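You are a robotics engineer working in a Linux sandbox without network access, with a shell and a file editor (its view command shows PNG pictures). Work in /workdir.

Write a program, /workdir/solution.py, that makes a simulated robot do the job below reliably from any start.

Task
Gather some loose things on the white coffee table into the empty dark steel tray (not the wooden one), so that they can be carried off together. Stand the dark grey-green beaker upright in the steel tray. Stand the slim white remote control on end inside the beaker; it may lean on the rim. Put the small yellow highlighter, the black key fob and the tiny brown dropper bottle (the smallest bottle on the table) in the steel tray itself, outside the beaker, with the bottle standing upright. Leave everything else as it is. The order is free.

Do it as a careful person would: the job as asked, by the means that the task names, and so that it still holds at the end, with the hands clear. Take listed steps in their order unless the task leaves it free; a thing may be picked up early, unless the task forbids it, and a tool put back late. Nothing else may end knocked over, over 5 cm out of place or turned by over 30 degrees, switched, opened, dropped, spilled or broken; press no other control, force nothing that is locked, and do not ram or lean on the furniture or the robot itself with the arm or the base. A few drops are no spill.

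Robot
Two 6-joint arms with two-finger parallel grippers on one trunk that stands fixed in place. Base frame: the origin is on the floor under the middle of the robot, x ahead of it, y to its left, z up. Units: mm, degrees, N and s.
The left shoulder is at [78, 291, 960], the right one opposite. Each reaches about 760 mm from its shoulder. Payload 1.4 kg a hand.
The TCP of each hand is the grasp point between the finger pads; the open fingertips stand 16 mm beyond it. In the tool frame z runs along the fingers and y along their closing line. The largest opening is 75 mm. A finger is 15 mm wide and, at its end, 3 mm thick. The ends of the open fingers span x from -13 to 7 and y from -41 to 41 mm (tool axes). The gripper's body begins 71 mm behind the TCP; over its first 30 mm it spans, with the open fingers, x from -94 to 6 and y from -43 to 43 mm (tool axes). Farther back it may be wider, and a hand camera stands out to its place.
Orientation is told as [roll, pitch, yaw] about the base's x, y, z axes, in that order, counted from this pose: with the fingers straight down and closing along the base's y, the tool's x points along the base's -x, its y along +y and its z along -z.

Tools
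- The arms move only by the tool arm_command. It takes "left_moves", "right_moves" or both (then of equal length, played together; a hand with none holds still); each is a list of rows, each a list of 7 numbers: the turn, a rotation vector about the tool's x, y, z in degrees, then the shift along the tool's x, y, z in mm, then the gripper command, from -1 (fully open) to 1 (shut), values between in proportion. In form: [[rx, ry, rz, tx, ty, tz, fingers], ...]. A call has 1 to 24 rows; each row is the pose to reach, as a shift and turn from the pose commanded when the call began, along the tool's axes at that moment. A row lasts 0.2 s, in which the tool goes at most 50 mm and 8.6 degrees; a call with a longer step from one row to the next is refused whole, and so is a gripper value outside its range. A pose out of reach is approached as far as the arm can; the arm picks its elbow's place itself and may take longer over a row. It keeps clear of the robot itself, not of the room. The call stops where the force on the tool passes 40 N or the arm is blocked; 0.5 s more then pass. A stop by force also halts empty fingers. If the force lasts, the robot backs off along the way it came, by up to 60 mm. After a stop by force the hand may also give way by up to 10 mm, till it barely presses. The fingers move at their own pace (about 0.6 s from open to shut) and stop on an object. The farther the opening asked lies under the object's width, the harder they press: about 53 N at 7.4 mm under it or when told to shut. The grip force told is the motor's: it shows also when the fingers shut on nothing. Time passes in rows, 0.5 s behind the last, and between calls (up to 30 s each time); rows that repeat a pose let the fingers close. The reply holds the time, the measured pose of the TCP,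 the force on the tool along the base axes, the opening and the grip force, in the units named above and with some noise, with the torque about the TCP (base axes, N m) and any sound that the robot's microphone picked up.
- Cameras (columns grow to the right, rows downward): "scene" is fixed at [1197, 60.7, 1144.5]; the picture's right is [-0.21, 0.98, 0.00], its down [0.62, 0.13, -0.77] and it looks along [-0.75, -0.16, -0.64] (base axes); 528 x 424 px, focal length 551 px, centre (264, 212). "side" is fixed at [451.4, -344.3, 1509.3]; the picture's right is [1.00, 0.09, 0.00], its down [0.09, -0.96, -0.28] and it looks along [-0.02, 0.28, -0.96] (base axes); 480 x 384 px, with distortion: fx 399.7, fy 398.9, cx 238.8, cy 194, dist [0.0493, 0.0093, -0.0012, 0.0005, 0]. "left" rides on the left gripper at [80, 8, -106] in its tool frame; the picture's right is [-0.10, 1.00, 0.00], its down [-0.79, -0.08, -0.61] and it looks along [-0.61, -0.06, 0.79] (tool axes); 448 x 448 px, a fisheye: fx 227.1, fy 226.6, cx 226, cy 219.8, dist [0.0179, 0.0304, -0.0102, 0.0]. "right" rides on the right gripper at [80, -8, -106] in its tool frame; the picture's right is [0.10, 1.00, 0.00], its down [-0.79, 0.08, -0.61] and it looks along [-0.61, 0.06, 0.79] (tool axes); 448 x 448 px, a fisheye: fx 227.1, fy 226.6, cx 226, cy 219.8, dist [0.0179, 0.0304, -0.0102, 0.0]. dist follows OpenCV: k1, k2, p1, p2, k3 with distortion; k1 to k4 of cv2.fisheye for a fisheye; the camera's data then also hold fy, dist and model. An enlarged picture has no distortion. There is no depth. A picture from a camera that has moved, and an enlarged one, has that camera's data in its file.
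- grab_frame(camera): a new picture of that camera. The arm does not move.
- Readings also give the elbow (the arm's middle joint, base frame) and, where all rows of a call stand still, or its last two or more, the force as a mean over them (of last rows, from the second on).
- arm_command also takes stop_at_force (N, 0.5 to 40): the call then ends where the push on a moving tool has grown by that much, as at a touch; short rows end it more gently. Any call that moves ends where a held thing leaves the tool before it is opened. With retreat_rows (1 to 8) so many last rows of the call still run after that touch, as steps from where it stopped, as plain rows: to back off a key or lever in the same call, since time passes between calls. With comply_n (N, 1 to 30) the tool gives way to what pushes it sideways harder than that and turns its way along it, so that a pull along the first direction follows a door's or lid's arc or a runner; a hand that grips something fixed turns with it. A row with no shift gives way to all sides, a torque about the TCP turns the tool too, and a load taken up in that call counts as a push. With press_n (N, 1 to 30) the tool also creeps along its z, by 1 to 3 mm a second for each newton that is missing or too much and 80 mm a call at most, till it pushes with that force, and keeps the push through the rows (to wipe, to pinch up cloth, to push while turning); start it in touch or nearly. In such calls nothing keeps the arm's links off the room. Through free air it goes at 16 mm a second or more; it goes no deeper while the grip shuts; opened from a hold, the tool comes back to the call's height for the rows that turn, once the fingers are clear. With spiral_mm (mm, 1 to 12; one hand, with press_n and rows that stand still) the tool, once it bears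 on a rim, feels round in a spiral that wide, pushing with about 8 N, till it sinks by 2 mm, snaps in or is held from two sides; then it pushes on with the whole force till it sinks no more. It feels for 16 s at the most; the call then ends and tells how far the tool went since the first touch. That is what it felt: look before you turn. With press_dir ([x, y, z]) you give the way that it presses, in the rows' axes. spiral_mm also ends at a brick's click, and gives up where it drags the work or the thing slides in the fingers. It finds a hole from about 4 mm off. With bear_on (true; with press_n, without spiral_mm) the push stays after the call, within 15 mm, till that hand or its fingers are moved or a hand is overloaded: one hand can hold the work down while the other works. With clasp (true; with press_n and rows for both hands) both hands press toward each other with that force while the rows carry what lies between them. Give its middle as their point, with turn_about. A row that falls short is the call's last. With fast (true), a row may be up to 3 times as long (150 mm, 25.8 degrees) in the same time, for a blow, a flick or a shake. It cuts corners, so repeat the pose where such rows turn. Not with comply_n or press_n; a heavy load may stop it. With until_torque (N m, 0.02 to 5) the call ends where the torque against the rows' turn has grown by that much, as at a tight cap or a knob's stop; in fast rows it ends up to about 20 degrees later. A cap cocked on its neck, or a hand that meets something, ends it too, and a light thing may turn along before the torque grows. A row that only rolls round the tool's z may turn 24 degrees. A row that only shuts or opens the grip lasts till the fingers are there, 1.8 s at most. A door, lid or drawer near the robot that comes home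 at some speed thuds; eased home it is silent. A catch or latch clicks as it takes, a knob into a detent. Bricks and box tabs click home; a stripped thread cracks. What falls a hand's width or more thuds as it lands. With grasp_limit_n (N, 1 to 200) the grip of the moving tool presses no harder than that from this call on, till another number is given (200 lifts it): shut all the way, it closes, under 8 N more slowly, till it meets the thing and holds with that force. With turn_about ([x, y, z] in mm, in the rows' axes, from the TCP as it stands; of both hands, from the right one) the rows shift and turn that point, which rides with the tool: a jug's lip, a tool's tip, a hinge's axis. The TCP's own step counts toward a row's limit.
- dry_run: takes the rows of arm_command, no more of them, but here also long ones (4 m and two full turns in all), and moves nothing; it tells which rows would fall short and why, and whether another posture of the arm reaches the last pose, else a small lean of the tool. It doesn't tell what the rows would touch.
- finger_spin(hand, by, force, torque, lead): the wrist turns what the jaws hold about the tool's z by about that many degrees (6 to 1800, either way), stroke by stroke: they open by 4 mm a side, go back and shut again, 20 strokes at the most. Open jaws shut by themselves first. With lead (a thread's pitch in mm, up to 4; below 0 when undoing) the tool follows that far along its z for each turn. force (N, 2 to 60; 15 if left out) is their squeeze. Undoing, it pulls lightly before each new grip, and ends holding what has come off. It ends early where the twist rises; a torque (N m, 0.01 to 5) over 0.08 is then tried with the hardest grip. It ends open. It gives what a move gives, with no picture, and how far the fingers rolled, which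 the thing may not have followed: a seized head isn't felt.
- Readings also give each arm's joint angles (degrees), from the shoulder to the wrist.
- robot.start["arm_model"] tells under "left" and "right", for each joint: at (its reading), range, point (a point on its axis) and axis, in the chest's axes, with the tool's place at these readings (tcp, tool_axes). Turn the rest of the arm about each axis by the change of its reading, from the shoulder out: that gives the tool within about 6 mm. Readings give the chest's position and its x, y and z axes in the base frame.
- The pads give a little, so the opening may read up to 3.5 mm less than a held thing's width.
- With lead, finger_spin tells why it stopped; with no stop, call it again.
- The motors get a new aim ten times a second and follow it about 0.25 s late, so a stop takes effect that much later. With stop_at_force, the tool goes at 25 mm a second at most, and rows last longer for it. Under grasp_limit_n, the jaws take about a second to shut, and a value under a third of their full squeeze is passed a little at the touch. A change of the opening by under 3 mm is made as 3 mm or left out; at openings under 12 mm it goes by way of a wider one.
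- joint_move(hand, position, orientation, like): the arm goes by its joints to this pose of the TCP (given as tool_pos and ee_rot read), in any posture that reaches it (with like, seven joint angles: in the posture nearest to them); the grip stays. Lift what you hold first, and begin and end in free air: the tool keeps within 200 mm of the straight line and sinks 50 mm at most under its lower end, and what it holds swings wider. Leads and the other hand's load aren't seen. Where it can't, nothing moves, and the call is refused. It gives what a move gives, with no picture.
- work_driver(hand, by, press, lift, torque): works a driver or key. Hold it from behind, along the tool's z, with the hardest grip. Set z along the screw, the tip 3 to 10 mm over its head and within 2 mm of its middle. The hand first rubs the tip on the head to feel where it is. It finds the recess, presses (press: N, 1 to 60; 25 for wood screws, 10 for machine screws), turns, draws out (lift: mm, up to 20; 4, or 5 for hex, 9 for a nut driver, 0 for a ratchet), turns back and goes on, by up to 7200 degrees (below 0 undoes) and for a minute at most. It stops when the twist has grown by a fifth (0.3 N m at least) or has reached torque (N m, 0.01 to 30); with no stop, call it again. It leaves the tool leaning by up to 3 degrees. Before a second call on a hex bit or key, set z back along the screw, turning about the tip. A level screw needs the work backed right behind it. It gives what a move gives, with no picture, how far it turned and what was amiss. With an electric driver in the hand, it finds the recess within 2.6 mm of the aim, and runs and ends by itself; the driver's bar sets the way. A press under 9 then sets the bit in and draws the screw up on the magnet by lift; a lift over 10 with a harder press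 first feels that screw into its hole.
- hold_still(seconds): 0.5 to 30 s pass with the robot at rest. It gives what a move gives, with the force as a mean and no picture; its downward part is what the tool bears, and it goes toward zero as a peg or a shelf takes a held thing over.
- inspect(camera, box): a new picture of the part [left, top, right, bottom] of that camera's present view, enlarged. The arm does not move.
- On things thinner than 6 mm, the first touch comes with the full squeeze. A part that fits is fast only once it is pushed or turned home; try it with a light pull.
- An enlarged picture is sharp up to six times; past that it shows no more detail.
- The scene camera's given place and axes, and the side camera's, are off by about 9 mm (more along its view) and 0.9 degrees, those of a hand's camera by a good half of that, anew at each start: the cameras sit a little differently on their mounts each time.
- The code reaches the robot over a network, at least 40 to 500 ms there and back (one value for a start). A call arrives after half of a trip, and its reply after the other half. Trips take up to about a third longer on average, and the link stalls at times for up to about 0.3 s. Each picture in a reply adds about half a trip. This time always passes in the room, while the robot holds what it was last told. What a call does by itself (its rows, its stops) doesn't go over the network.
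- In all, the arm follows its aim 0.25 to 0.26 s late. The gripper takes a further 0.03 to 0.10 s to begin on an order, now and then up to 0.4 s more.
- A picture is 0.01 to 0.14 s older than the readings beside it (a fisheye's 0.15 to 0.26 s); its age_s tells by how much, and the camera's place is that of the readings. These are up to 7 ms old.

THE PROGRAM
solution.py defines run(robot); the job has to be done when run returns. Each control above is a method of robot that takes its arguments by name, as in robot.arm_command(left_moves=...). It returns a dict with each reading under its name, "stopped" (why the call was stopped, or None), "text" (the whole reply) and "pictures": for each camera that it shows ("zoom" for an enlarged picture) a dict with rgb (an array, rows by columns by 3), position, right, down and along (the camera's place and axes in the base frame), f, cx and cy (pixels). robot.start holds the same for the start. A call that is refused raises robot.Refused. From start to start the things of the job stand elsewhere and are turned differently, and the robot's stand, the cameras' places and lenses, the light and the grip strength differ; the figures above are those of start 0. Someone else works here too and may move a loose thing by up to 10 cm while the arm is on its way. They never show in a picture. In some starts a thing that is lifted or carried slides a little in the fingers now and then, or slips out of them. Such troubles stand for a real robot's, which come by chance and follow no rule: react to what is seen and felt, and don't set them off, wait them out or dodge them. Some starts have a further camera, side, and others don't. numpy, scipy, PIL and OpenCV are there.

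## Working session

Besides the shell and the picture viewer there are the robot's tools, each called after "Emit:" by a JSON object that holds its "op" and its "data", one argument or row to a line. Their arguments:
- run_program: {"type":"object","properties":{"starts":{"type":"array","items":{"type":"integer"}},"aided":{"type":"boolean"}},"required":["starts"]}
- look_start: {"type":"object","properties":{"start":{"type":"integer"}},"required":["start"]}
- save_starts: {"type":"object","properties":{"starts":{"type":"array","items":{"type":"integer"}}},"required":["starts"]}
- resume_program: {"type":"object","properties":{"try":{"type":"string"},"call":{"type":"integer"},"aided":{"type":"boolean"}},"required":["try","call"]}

Start 0 reads:
time_s: 0.0
left_tool_pos: [378.8, 120.7, 758.3]
left_ee_rot: [0.0, -0.8, -0.2]
left_contact_force: [-0.3, -0.2, 0.2]
left_ft_torque: [-0.02, -0.01, -0.01]
left_opening: 75.0
left_grip_force: 0.0
left_joint angles: [26.5, 43.3, 0.0, 97.8, 38.2, 90.4, 26.3]
left_elbow: [240.1, 210.1, 1152.1]
right_tool_pos: [287.6, -570.6, 670.1]
right_ee_rot: [-0.8, 0.1, -0.1]
right_contact_force: [-0.1, 0.7, 0.9]
right_ft_torque: [-0.03, 0.02, -0.05]
right_opening: 75.0
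right_grip_force: 0.0
right_joint angles: [-44.6, 54.1, 0.0, 103.8, 21.5, 90.6, -44.5]
right_elbow: [226.0, -464.0, 1115.1]
chest position: [0.1, -0.1, 960.0]
chest axes: [[1.0, -0.0002, 0.0], [0.0002, 1.0, 0.0], [0.0, 0.0, 1.0]]
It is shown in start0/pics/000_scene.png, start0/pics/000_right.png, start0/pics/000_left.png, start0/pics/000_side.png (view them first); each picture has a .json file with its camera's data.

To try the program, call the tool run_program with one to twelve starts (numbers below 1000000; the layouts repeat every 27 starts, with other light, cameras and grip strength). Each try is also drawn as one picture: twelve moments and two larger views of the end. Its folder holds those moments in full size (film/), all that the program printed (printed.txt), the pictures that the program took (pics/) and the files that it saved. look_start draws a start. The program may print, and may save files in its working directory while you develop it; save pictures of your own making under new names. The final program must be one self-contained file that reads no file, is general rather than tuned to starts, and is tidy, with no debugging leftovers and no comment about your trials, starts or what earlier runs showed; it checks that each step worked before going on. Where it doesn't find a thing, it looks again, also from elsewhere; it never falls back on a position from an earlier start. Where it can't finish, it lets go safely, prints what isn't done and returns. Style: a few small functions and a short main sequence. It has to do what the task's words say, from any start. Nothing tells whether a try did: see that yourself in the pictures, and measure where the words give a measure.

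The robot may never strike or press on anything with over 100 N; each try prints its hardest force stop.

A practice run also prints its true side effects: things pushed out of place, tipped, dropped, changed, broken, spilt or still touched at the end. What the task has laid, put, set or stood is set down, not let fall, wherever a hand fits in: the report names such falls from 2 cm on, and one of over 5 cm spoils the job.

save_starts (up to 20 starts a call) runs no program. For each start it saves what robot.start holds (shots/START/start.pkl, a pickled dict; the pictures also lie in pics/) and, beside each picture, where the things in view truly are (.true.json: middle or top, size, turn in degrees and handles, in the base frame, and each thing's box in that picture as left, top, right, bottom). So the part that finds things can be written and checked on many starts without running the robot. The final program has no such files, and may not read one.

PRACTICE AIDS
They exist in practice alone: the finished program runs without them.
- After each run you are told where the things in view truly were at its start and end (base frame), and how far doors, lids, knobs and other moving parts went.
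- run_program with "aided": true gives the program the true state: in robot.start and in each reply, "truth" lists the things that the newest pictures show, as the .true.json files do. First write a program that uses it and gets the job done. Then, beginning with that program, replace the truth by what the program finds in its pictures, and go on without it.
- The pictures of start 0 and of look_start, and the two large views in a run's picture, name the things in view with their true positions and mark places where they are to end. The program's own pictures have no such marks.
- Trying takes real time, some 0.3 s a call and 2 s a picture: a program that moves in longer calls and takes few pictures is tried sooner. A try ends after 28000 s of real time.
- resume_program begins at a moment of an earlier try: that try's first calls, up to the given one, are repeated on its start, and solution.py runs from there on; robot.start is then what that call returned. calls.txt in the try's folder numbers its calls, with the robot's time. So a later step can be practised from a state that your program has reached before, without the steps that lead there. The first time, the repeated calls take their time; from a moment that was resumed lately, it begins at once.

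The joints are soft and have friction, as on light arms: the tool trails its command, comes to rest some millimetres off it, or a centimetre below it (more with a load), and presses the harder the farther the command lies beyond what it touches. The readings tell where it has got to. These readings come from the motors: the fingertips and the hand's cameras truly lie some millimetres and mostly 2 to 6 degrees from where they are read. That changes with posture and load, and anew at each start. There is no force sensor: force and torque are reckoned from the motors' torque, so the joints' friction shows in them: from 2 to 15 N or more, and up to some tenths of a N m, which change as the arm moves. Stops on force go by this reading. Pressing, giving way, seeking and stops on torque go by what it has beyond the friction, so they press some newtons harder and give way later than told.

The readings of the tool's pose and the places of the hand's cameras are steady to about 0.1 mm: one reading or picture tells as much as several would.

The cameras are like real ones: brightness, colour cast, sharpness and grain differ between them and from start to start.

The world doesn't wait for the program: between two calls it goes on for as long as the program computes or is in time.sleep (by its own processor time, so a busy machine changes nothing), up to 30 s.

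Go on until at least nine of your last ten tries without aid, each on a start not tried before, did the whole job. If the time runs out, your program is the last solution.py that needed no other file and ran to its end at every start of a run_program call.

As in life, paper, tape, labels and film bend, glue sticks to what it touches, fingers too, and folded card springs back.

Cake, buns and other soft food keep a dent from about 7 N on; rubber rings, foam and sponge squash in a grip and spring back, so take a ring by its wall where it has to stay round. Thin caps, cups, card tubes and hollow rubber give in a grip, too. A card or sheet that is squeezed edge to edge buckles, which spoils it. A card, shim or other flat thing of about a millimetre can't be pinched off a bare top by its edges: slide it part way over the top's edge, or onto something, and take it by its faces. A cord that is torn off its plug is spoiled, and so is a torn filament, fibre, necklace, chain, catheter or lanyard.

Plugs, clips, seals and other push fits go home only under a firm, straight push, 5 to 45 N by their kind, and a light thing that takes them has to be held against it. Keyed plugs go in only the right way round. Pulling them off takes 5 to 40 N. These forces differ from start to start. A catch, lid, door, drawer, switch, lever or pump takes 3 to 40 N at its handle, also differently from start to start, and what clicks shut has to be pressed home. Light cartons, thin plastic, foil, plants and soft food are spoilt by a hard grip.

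```bash
cd /workdir; ls -laR . | head -50; cat start0/pics/*.json; python3 -c "import sys,numpy,scipy,cv2,PIL;print(sys.version,numpy.__version__,scipy.__version__,cv2.__version__,PIL.__version__)"; nproc; free -g; pip list 2>/dev/null
```

```text
.:
total 16
drwxr-xr-x  4 agent agent 4096 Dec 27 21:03 .
drwxr-xr-x 22 root  root  4096 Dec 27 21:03 ..
drwxr-xr-x  2 agent agent 4096 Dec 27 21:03 pics
drwxr-xr-x  3 agent agent 4096 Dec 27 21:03 start0

./pics:
total 8
drwxr-xr-x 2 agent agent 4096 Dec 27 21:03 .
drwxr-xr-x 4 agent agent 4096 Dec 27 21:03 ..

./start0:
total 12
drwxr-xr-x 3 agent agent 4096 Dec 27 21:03 .
drwxr-xr-x 4 agent agent 4096 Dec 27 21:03 ..
drwxr-xr-x 2 agent agent 4096 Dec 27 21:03 pics

./start0/pics:
total 1116
drwxr-xr-x 2 agent agent   4096 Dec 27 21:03 .
drwxr-xr-x 3 agent agent   4096 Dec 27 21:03 ..
-rw-r--r-- 1 agent agent    267 Jan  1  1970 000_left.json
-rw-r--r-- 1 agent agent 303025 Jan  1  1970 000_left.png
-rw-r--r-- 1 agent agent    269 Jan  1  1970 000_right.json
-rw-r--r-- 1 agent agent 252688 Jan  1  1970 000_right.png
-rw-r--r-- 1 agent agent    195 Jan  1  1970 000_scene.json
-rw-r--r-- 1 agent agent 291263 Jan  1  1970 000_scene.png
-rw-r--r-- 1 agent agent    272 Jan  1  1970 000_side.json
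-rw-r--r-- 1 agent agent 265568 Jan  1  1970 000_side.png
{"position": [297.9, 130.1, 864.1], "right": [0.1019, 0.9948, 0.0019], "down": [0.7772, -0.0807, 0.6241], "along": [0.621, -0.062, -0.7814], "f": 227.1, "cx": 226.0, "cy": 219.8, "fy": 226.6, "dist": [0.0179, 0.0304, -0.0102, 0.0], "model": "fisheye", "age_s": 0.206}{"position": [208.1, -576.7, 775.8], "right": [-0.0949, 0.9954, -0.014], "down": [0.7877, 0.0837, 0.6104], "along": [0.6089, 0.0469, -0.7919], "f": 227.1, "cx": 226.0, "cy": 219.8, "fy": 226.6, "dist": [0.0179, 0.0304, -0.0102, 0.0], "model": "fisheye", "age_s": 0.253}{"position": [1197.0, 60.7, 1144.5], "right": [-0.2086, 0.978, 0.0], "down": [0.6238, 0.1331, -0.7702], "along": [-0.7532, -0.1607, -0.6378], "f": 550.8, "cx": 264.0, "cy": 212.0, "age_s": 0.035}{"position": [451.4, -344.3, 1509.3], "right": [0.9961, 0.0885, 0.0], "down": [0.085, -0.957, -0.2772], "along": [-0.0245, 0.2761, -0.9608], "f": 399.7, "cx": 238.8, "cy": 194.0, "fy": 398.9, "dist": [0.0493, 0.0093, -0.0012, 0.0005, 0], "model": "radial", "age_s": 0.047}3.13.15 (main, Aug  5 2026, 12:25:43) [GCC 15.3.0] 2.3.5 1.16.1 4.12.0 12.3.0
2
               total        used        free      shared  buff/cache   available
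Mem:               3           0           3           0           0           3
Swap:              0           0           0
```

View /workdir/start0/pics/000_scene.png

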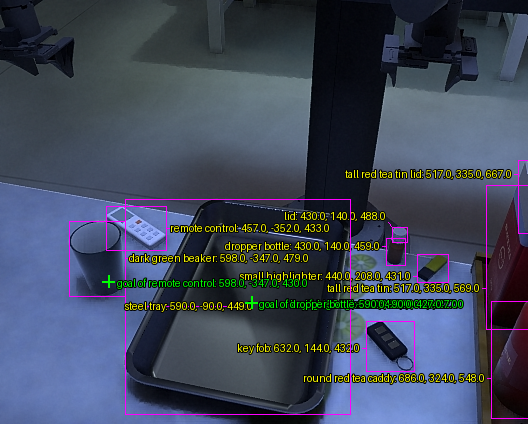

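View /workdir/start0/pics/000_right.png

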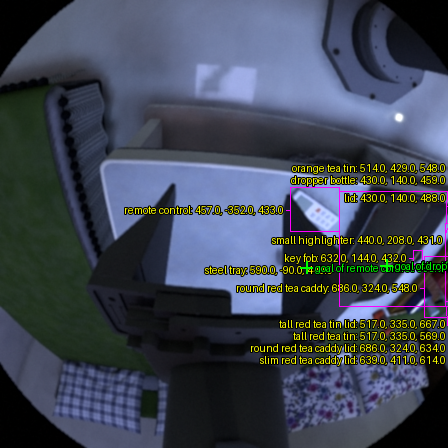

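View /workdir/start0/pics/000_left.png

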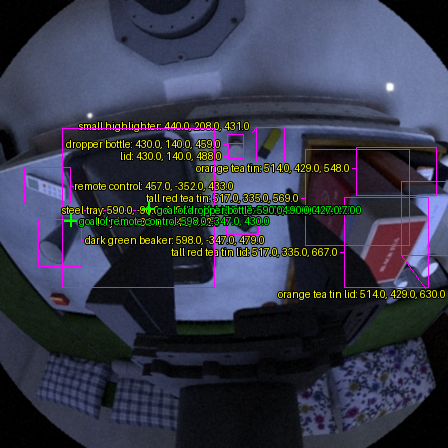

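View /workdir/start0/pics/000_side.png

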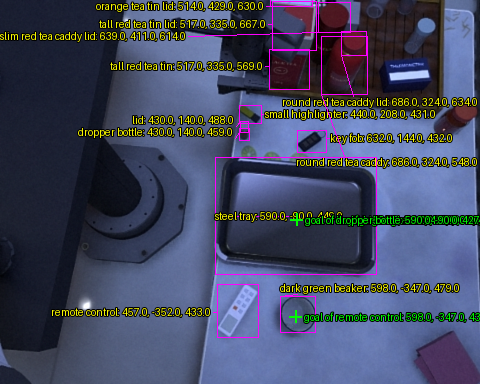

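Emit:
{"op": "save_starts", "data": {
  "starts": [0,1,2,3,4,5,6,7,8,9,10,11,12,13,14,15,16,17,18,19]
}}

```text
shots/0: start.pkl, pics/000_scene.true.json, pics/000_right.true.json, pics/000_left.true.json, pics/000_side.true.json
shots/1: start.pkl, pics/000_scene.true.json, pics/000_right.true.json, pics/000_left.true.json, pics/000_side.true.json
shots/2: start.pkl, pics/000_scene.true.json, pics/000_right.true.json, pics/000_left.true.json, pics/000_side.true.json
shots/3: start.pkl, pics/000_scene.true.json, pics/000_right.true.json, pics/000_left.true.json, pics/000_side.true.json
shots/4: start.pkl, pics/000_scene.true.json, pics/000_right.true.json, pics/000_left.true.json, pics/000_side.true.json
shots/5: start.pkl, pics/000_scene.true.json, pics/000_right.true.json, pics/000_left.true.json, pics/000_side.true.json
shots/6: start.pkl, pics/000_scene.true.json, pics/000_right.true.json, pics/000_left.true.json, pics/000_side.true.json
shots/7: start.pkl, pics/000_scene.true.json, pics/000_right.true.json, pics/000_left.true.json, pics/000_side.true.json
shots/8: start.pkl, pics/000_scene.true.json, pics/000_right.true.json, pics/000_left.true.json, pics/000_side.true.json
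shots/9: start.pkl, pics/000_scene.true.json, pics/000_right.true.json, pics/000_left.true.json, pics/000_side.true.json
shots/10: start.pkl, pics/000_scene.true.json, pics/000_right.true.json, pics/000_left.true.json, pics/000_side.true.json
shots/11: start.pkl, pics/000_scene.true.json, pics/000_right.true.json, pics/000_left.true.json, pics/000_side.true.json
shots/12: start.pkl, pics/000_scene.true.json, pics/000_right.true.json, pics/000_left.true.json, pics/000_side.true.json
shots/13: start.pkl, pics/000_scene.true.json, pics/000_right.true.json, pics/000_left.true.json, pics/000_side.true.json
shots/14: start.pkl, pics/000_scene.true.json, pics/000_right.true.json, pics/000_left.true.json, pics/000_side.true.json
shots/15: start.pkl, pics/000_scene.true.json, pics/000_right.true.json, pics/000_left.true.json, pics/000_side.true.json
shots/16: start.pkl, pics/000_scene.true.json, pics/000_right.true.json, pics/000_left.true.json, pics/000_side.true.json
shots/17: start.pkl, pics/000_scene.true.json, pics/000_right.true.json, pics/000_left.true.json, pics/000_side.true.json
shots/18: start.pkl, pics/000_scene.true.json, pics/000_right.true.json, pics/000_left.true.json, pics/000_side.true.json
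shots/19: start.pkl, pics/000_scene.true.json, pics/000_right.true.json, pics/000_left.true.json, pics/000_side.true.json
```

Emit:
{"op": "save_starts", "data": {
  "starts": [20,21,22,23,24,25,26,27,28,29,30,31,32,33,34,35,36,37,38,39]
}}

```text
shots/20: start.pkl, pics/000_scene.true.json, pics/000_right.true.json, pics/000_left.true.json, pics/000_side.true.json
shots/21: start.pkl, pics/000_scene.true.json, pics/000_right.true.json, pics/000_left.true.json, pics/000_side.true.json
shots/22: start.pkl, pics/000_scene.true.json, pics/000_right.true.json, pics/000_left.true.json, pics/000_side.true.json
shots/23: start.pkl, pics/000_scene.true.json, pics/000_right.true.json, pics/000_left.true.json, pics/000_side.true.json
shots/24: start.pkl, pics/000_scene.true.json, pics/000_right.true.json, pics/000_left.true.json, pics/000_side.true.json
shots/25: start.pkl, pics/000_scene.true.json, pics/000_right.true.json, pics/000_left.true.json, pics/000_side.true.json
shots/26: start.pkl, pics/000_scene.true.json, pics/000_right.true.json, pics/000_left.true.json, pics/000_side.true.json
shots/27: start.pkl, pics/000_scene.true.json, pics/000_right.true.json, pics/000_left.true.json, pics/000_side.true.json
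shots/28: start.pkl, pics/000_scene.true.json, pics/000_right.true.json, pics/000_left.true.json, pics/000_side.true.json
shots/29: start.pkl, pics/000_scene.true.json, pics/000_right.true.json, pics/000_left.true.json, pics/000_side.true.json
shots/30: start.pkl, pics/000_scene.true.json, pics/000_right.true.json, pics/000_left.true.json, pics/000_side.true.json
shots/31: start.pkl, pics/000_scene.true.json, pics/000_right.true.json, pics/000_left.true.json, pics/000_side.true.json
shots/32: start.pkl, pics/000_scene.true.json, pics/000_right.true.json, pics/000_left.true.json, pics/000_side.true.json
shots/33: start.pkl, pics/000_scene.true.json, pics/000_right.true.json, pics/000_left.true.json, pics/000_side.true.json
shots/34: start.pkl, pics/000_scene.true.json, pics/000_right.true.json, pics/000_left.true.json, pics/000_side.true.json
shots/35: start.pkl, pics/000_scene.true.json, pics/000_right.true.json, pics/000_left.true.json, pics/000_side.true.json
shots/36: start.pkl, pics/000_scene.true.json, pics/000_right.true.json, pics/000_left.true.json, pics/000_side.true.json
shots/37: start.pkl, pics/000_scene.true.json, pics/000_right.true.json, pics/000_left.true.json, pics/000_side.true.json
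shots/38: start.pkl, pics/000_scene.true.json, pics/000_right.true.json, pics/000_left.true.json, pics/000_side.true.json
shots/39: start.pkl, pics/000_scene.true.json, pics/000_right.true.json, pics/000_left.true.json, pics/000_side.true.json
```

```bash
cd /workdir; ls shots/0 shots/0/pics; cat shots/0/pics/000_side.true.json; echo; cat shots/0/pics/000_scene.true.json; python3 -c "
import pickle
s=pickle.load(open('shots/0/start.pkl','rb'))
for k,v in s.items():
    if k=='pictures':
        for c,p in v.items(): print(c,{a:(b if a!='rgb' else b.shape) for a,b in p.items()})
    else: print(k,':',v)
"
```

```text
shots/0:
pics
start.pkl

shots/0/pics:
000_left.json
000_left.png
000_left.true.json
000_right.json
000_right.png
000_right.true.json
000_scene.json
000_scene.png
000_scene.true.json
000_side.json
000_side.png
000_side.true.json
{"time_s": 0.0, "things": [{"name": "dark green beaker", "centre": [598.0, -347.0, 479.0], "size": [82.0, 80.0, 108.0], "yaw": -148.0, "tilt": 0, "foot_top_z": [425.0, 533.0], "box": [280, 296, 315, 332]}, {"name": "steel tray", "top": [590.0, -90.0, 427.0], "size": [200.0, 320.0], "yaw": -90.0}, {"name": "remote control", "centre": [457.0, -352.0, 433.0], "size": [135.0, 42.0, 17.0], "yaw": -118.0, "tilt": 0, "foot_top_z": [425.0, 442.0], "box": [217, 284, 258, 337]}, {"name": "tea cup", "top": [598.0, -347.0, 430.0], "size": [43.0, 43.0], "yaw": -148.0}, {"name": "small highlighter", "centre": [440.0, 208.0, 431.0], "size": [68.0, 22.0, 12.0], "yaw": -33.0, "tilt": 0, "foot_top_z": [425.0, 437.0], "box": [239, 105, 261, 123]}, {"name": "key fob", "centre": [632.0, 144.0, 432.0], "size": [94.0, 34.0, 15.0], "yaw": 42.0, "tilt": 0, "foot_top_z": [425.0, 440.0], "box": [297, 130, 326, 152]}, {"name": "dropper bottle", "centre": [430.0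, 140.0, 459.0], "size": [28.0, 28.0, 68.0], "yaw": -90.0, "tilt": 0, "foot_top_z": [425.0, 493.0], "box": [239, 128, 249, 140]}, {"name": "tall red tea tin lid", "centre": [517.0, 335.0, 667.0], "size": [95.0, 125.0, 40.0], "yaw": -92.0, "tilt": 0, "foot_top_z": [647.0, 687.0], "box": [272, 1, 316, 50]}, {"name": "lid", "centre": [430.0, 140.0, 488.0], "size": [24.0, 24.0, 16.0], "yaw": -90.0, "tilt": 0, "foot_top_z": [480.0, 496.0], "box": [240, 121, 248, 132]}, {"name": "tall red tea tin", "centre": [517.0, 335.0, 569.0], "size": [92.0, 122.0, 228.0], "yaw": -92.0, "tilt": 0, "foot_top_z": [455.0, 683.0], "box": [269, 49, 309, 89]}, {"name": "orange tea tin lid", "centre": [514.0, 429.0, 630.0], "size": [88.0, 123.0, 30.0], "yaw": -92.0, "tilt": 0, "foot_top_z": [615.0, 645.0], "box": [270, -1, 312, 6]}, {"name": "round red tea caddy lid", "centre": [686.0, 324.0, 634.0], "size": [54.0, 54.0, 22.0], "yaw": -90.0, "tilt": 0, "foot_top_z": [623.0, 645.0], "box": [341, 31, 366, 55]}, {"name": "orange tea tin", "centre": [514.0, 429.0, 548.0], "size": [85.0, 120.0, 186.0], "yaw": -92.0, "tilt": 0, "foot_top_z": [455.0, 641.0]}, {"name": "slim red tea caddy lid", "centre": [639.0, 411.0, 614.0], "size": [76.0, 76.0, 18.0], "yaw": -90.0, "tilt": 0, "foot_top_z": [605.0, 623.0], "box": [318, 2, 350, 32]}, {"name": "round red tea caddy", "centre": [686.0, 324.0, 548.0], "size": [88.0, 88.0, 186.0], "yaw": -90.0, "tilt": 0, "foot_top_z": [455.0, 641.0], "box": [321, 36, 367, 94]}, {"name": "steel tray", "centre": [590.0, -90.0, 449.0], "size": [270.0, 400.0, 48.0], "yaw": -90.0, "tilt": 0, "foot_top_z": [425.0, 473.0], "box": [215, 157, 376, 274]}]}
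{"time_s": 0.0, "things": [{"name": "dark green beaker", "centre": [598.0, -347.0, 479.0], "size": [82.0, 80.0, 108.0], "yaw": -148.0, "tilt": 0, "foot_top_z": [425.0, 533.0], "box": [69, 221, 125, 296]}, {"name": "steel tray", "top": [590.0, -90.0, 427.0], "size": [200.0, 320.0], "yaw": -90.0}, {"name": "remote control", "centre": [457.0, -352.0, 433.0], "size": [135.0, 42.0, 17.0], "yaw": -118.0, "tilt": 0, "foot_top_z": [425.0, 442.0], "box": [106, 206, 166, 250]}, {"name": "tea cup", "top": [598.0, -347.0, 430.0], "size": [43.0, 43.0], "yaw": -148.0}, {"name": "small highlighter", "centre": [440.0, 208.0, 431.0], "size": [68.0, 22.0, 12.0], "yaw": -33.0, "tilt": 0, "foot_top_z": [425.0, 437.0], "box": [417, 254, 448, 282]}, {"name": "key fob", "centre": [632.0, 144.0, 432.0], "size": [94.0, 34.0, 15.0], "yaw": 42.0, "tilt": 0, "foot_top_z": [425.0, 440.0], "box": [366, 321, 414, 371]}, {"name": "dropper bottle", "centre": [430.0, 140.0, 459.0], "size": [28.0, 28.0, 68.0], "yaw": -90.0, "tilt": 0, "foot_top_z": [425.0, 493.0], "box": [386, 238, 405, 265]}, {"name": "tall red tea tin lid", "centre": [517.0, 335.0, 667.0], "size": [95.0, 125.0, 40.0], "yaw": -92.0, "tilt": 0, "foot_top_z": [647.0, 687.0], "box": [518, 160, 528, 233]}, {"name": "lid", "centre": [430.0, 140.0, 488.0], "size": [24.0, 24.0, 16.0], "yaw": -90.0, "tilt": 0, "foot_top_z": [480.0, 496.0], "box": [392, 227, 407, 242]}, {"name": "tall red tea tin", "centre": [517.0, 335.0, 569.0], "size": [92.0, 122.0, 228.0], "yaw": -92.0, "tilt": 0, "foot_top_z": [455.0, 683.0], "box": [486, 185, 528, 329]}, {"name": "orange tea tin lid", "centre": [514.0, 429.0, 630.0], "size": [88.0, 123.0, 30.0], "yaw": -92.0, "tilt": 0, "foot_top_z": [615.0, 645.0]}, {"name": "round red tea caddy lid", "centre": [686.0, 324.0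, 634.0], "size": [54.0, 54.0, 22.0], "yaw": -90.0, "tilt": 0, "foot_top_z": [623.0, 645.0]}, {"name": "orange tea tin", "centre": [514.0, 429.0, 548.0], "size": [85.0, 120.0, 186.0], "yaw": -92.0, "tilt": 0, "foot_top_z": [455.0, 641.0]}, {"name": "slim red tea caddy lid", "centre": [639.0, 411.0, 614.0], "size": [76.0, 76.0, 18.0], "yaw": -90.0, "tilt": 0, "foot_top_z": [605.0, 623.0]}, {"name": "round red tea caddy", "centre": [686.0, 324.0, 548.0], "size": [88.0, 88.0, 186.0], "yaw": -90.0, "tilt": 0, "foot_top_z": [455.0, 641.0], "box": [491, 301, 528, 418]}, {"name": "steel tray", "centre": [590.0, -90.0, 449.0], "size": [270.0, 400.0, 48.0], "yaw": -90.0, "tilt": 0, "foot_top_z": [425.0, 473.0], "box": [125, 199, 350, 414]}]}stopped : None
text : time_s: 0.0
left_tool_pos: [378.8, 120.7, 758.3]
left_ee_rot: [0.0, -0.8, -0.2]
left_contact_force: [-0.3, -0.2, 0.2]
left_ft_torque: [-0.02, -0.01, -0.01]
left_opening: 75.0
left_grip_force: 0.0
left_joint angles: [26.5, 43.3, 0.0, 97.8, 38.2, 90.4, 26.3]
left_elbow: [240.1, 210.1, 1152.1]
right_tool_pos: [287.6, -570.6, 670.1]
right_ee_rot: [-0.8, 0.1, -0.1]
right_contact_force: [-0.1, 0.7, 0.9]
right_ft_torque: [-0.03, 0.02, -0.05]
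right_opening: 75.0
right_grip_force: 0.0
right_joint angles: [-44.6, 54.1, 0.0, 103.8, 21.5, 90.6, -44.5]
right_elbow: [226.0, -464.0, 1115.1]
chest position: [0.1, -0.1, 960.0]
chest axes: [[1.0, -0.0002, 0.0], [0.0002, 1.0, 0.0], [0.0, 0.0, 1.0]]
time_s : 0.0
left_tool_pos : [378.8, 120.7, 758.3]
left_ee_rot : [0.0, -0.8, -0.2]
left_contact_force : [-0.3, -0.2, 0.2]
left_ft_torque : [-0.02, -0.01, -0.01]
left_opening : 75.0
left_grip_force : 0.0
left_joint angles : [26.5, 43.3, 0.0, 97.8, 38.2, 90.4, 26.3]
left_elbow : [240.1, 210.1, 1152.1]
right_tool_pos : [287.6, -570.6, 670.1]
right_ee_rot : [-0.8, 0.1, -0.1]
right_contact_force : [-0.1, 0.7, 0.9]
right_ft_torque : [-0.03, 0.02, -0.05]
right_opening : 75.0
right_grip_force : 0.0
right_joint angles : [-44.6, 54.1, 0.0, 103.8, 21.5, 90.6, -44.5]
right_elbow : [226.0, -464.0, 1115.1]
chest position : [0.1, -0.1, 960.0]
chest axes : [[1.0, -0.0002, 0.0], [0.0002, 1.0, 0.0], [0.0, 0.0, 1.0]]
scene {'position': array([1197. ,   60.7, 1144.5]), 'right': array([-0.2086,  0.978 ,  0.    ]), 'down': array([ 0.6238,  0.1331, -0.7702]), 'along': array([-0.7532, -0.1607, -0.6378]), 'f': 550.8, 'cx': 264.0, 'cy': 212.0, 'age_s': 0.035, 'rgb': (424, 528, 3)}
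right {'position': array([ 208.1, -576.7,  775.8]), 'right': array([-0.0949,  0.9954, -0.014 ]), 'down': array([0.7877, 0.0837, 0.6104]), 'along': array([ 0.6089,  0.0469, -0.7919]), 'f': 227.1, 'cx': 226.0, 'cy': 219.8, 'fy': 226.6, 'dist': array([ 0.0179,  0.0304, -0.0102,  0.    ]), 'model': 'fisheye', 'age_s': 0.253, 'rgb': (448, 448, 3)}
left {'position': array([297.9, 130.1, 864.1]), 'right': array([0.1019, 0.9948, 0.0019]), 'down': array([ 0.7772, -0.0807,  0.6241]), 'along': array([ 0.621 , -0.062 , -0.7814]), 'f': 227.1, 'cx': 226.0, 'cy': 219.8, 'fy': 226.6, 'dist': array([ 0.0179,  0.0304, -0.0102,  0.    ]), 'model': 'fisheye', 'age_s': 0.206, 'rgb': (448, 448, 3)}
side {'position': array([ 451.4, -344.3, 1509.3]), 'right': array([0.9961, 0.0885, 0.    ]), 'down': array([ 0.085 , -0.957 , -0.2772]), 'along': array([-0.0245,  0.2761, -0.9608]), 'f': 399.7, 'cx': 238.8, 'cy': 194.0, 'fy': 398.9, 'dist': array([ 0.0493,  0.0093, -0.0012,  0.0005,  0.    ]), 'model': 'radial', 'age_s': 0.047, 'rgb': (384, 480, 3)}
arm_model : {'left': {'at': [26.48, 43.31, 0.0, 97.79, 38.16, 90.38, 26.28], 'range': [[-148.0, 173.0], [-88.0, 118.0], [0.0, 0.0], [2.0, 175.0], [-88.0, 88.0], [2.0, 178.0], [-118.0, 118.0]], 'point': [[60.0, 300.0, -40.9], [77.9, 291.1, 0.0], [77.9, 291.1, 0.0], [240.0, 210.3, 192.1], [419.5, 120.9, 39.1], [455.7, 102.9, -34.4], [420.8, 120.5, -70.2]], 'axis': [[0.0, 0.0, -1.0], [0.446, 0.8951, 0.0], [0.0, 0.0, 0.0], [0.446, 0.8951, 0.0], [0.446, 0.8951, 0.0], [0.895, -0.4459, 0.0128], [-0.0145, -0.0002, 0.9999]], 'slides': [False, False, False, False, False, False, False], 'tcp': [378.7, 120.7, -201.8], 'tool_axes': [[-0.9999, 0.0035, -0.0145], [0.0035, 1.0, 0.0003], [0.0145, 0.0002, -0.9999]]}, 'right': {'at': [-44.61, 54.11, 0.0, 103.85, 21.52, 90.64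, -44.51], 'range': [[-148.0, 173.0], [-88.0, 118.0], [0.0, 0.0], [2.0, 175.0], [-88.0, 88.0], [2.0, 178.0], [-118.0, 118.0]], 'point': [[60.0, -300.0, -40.9], [74.3, -314.0, 0.0], [74.3, -314.0, 0.0], [226.5, -464.2, 154.8], [331.6, -567.9, -49.8], [360.1, -596.1, -123.4], [332.0, -568.9, -159.1]], 'axis': [[0.0, 0.0, 1.0], [0.7023, 0.7119, 0.0], [0.0, 0.0, 0.0], [0.7023, 0.7119, 0.0], [0.7023, 0.7119, 0.0], [-0.7119, 0.7023, -0.0091], [-0.0015, -0.0144, -0.9999]], 'slides': [False, False, False, False, False, False, False], 'tcp': [287.8, -570.7, -290.0], 'tool_axes': [[-1.0, 0.0018, 0.0014], [0.0018, 0.9999, -0.0144], [-0.0015, -0.0144, -0.9999]]}}
```

```bash
cd /workdir; mkdir -p v; cat > mont.py <<'E'
import pickle,numpy as np,cv2,sys
def mont(ims,cols,name):
    h=max(i.shape[0] for i in ims);w=max(i.shape[1] for i in ims)
    rows=(len(ims)+cols-1)//cols
    M=np.zeros((rows*h,cols*w,3),np.uint8)
    for k,i in enumerate(ims):
        r,c=divmod(k,cols);M[r*h:r*h+i.shape[0],c*w:c*w+i.shape[1]]=i
    cv2.imwrite(name,M[...,::-1])
if __name__=='__main__':
  for cam in ['scene','side']:
    for b in range(3):
        ims=[]
        for n in range(9*b,9*b+9):
            s=pickle.load(open(f'shots/{n}/start.pkl','rb'))
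            im=s['pictures'][cam]['rgb'].copy()
            cv2.putText(im,str(n),(5,25),0,0.8,(255,255,0),2)
            ims.append(im)
        mont(ims,3,f'v/{cam}{b}.png')
E
python3 mont.py
```

```text
(no output)
```

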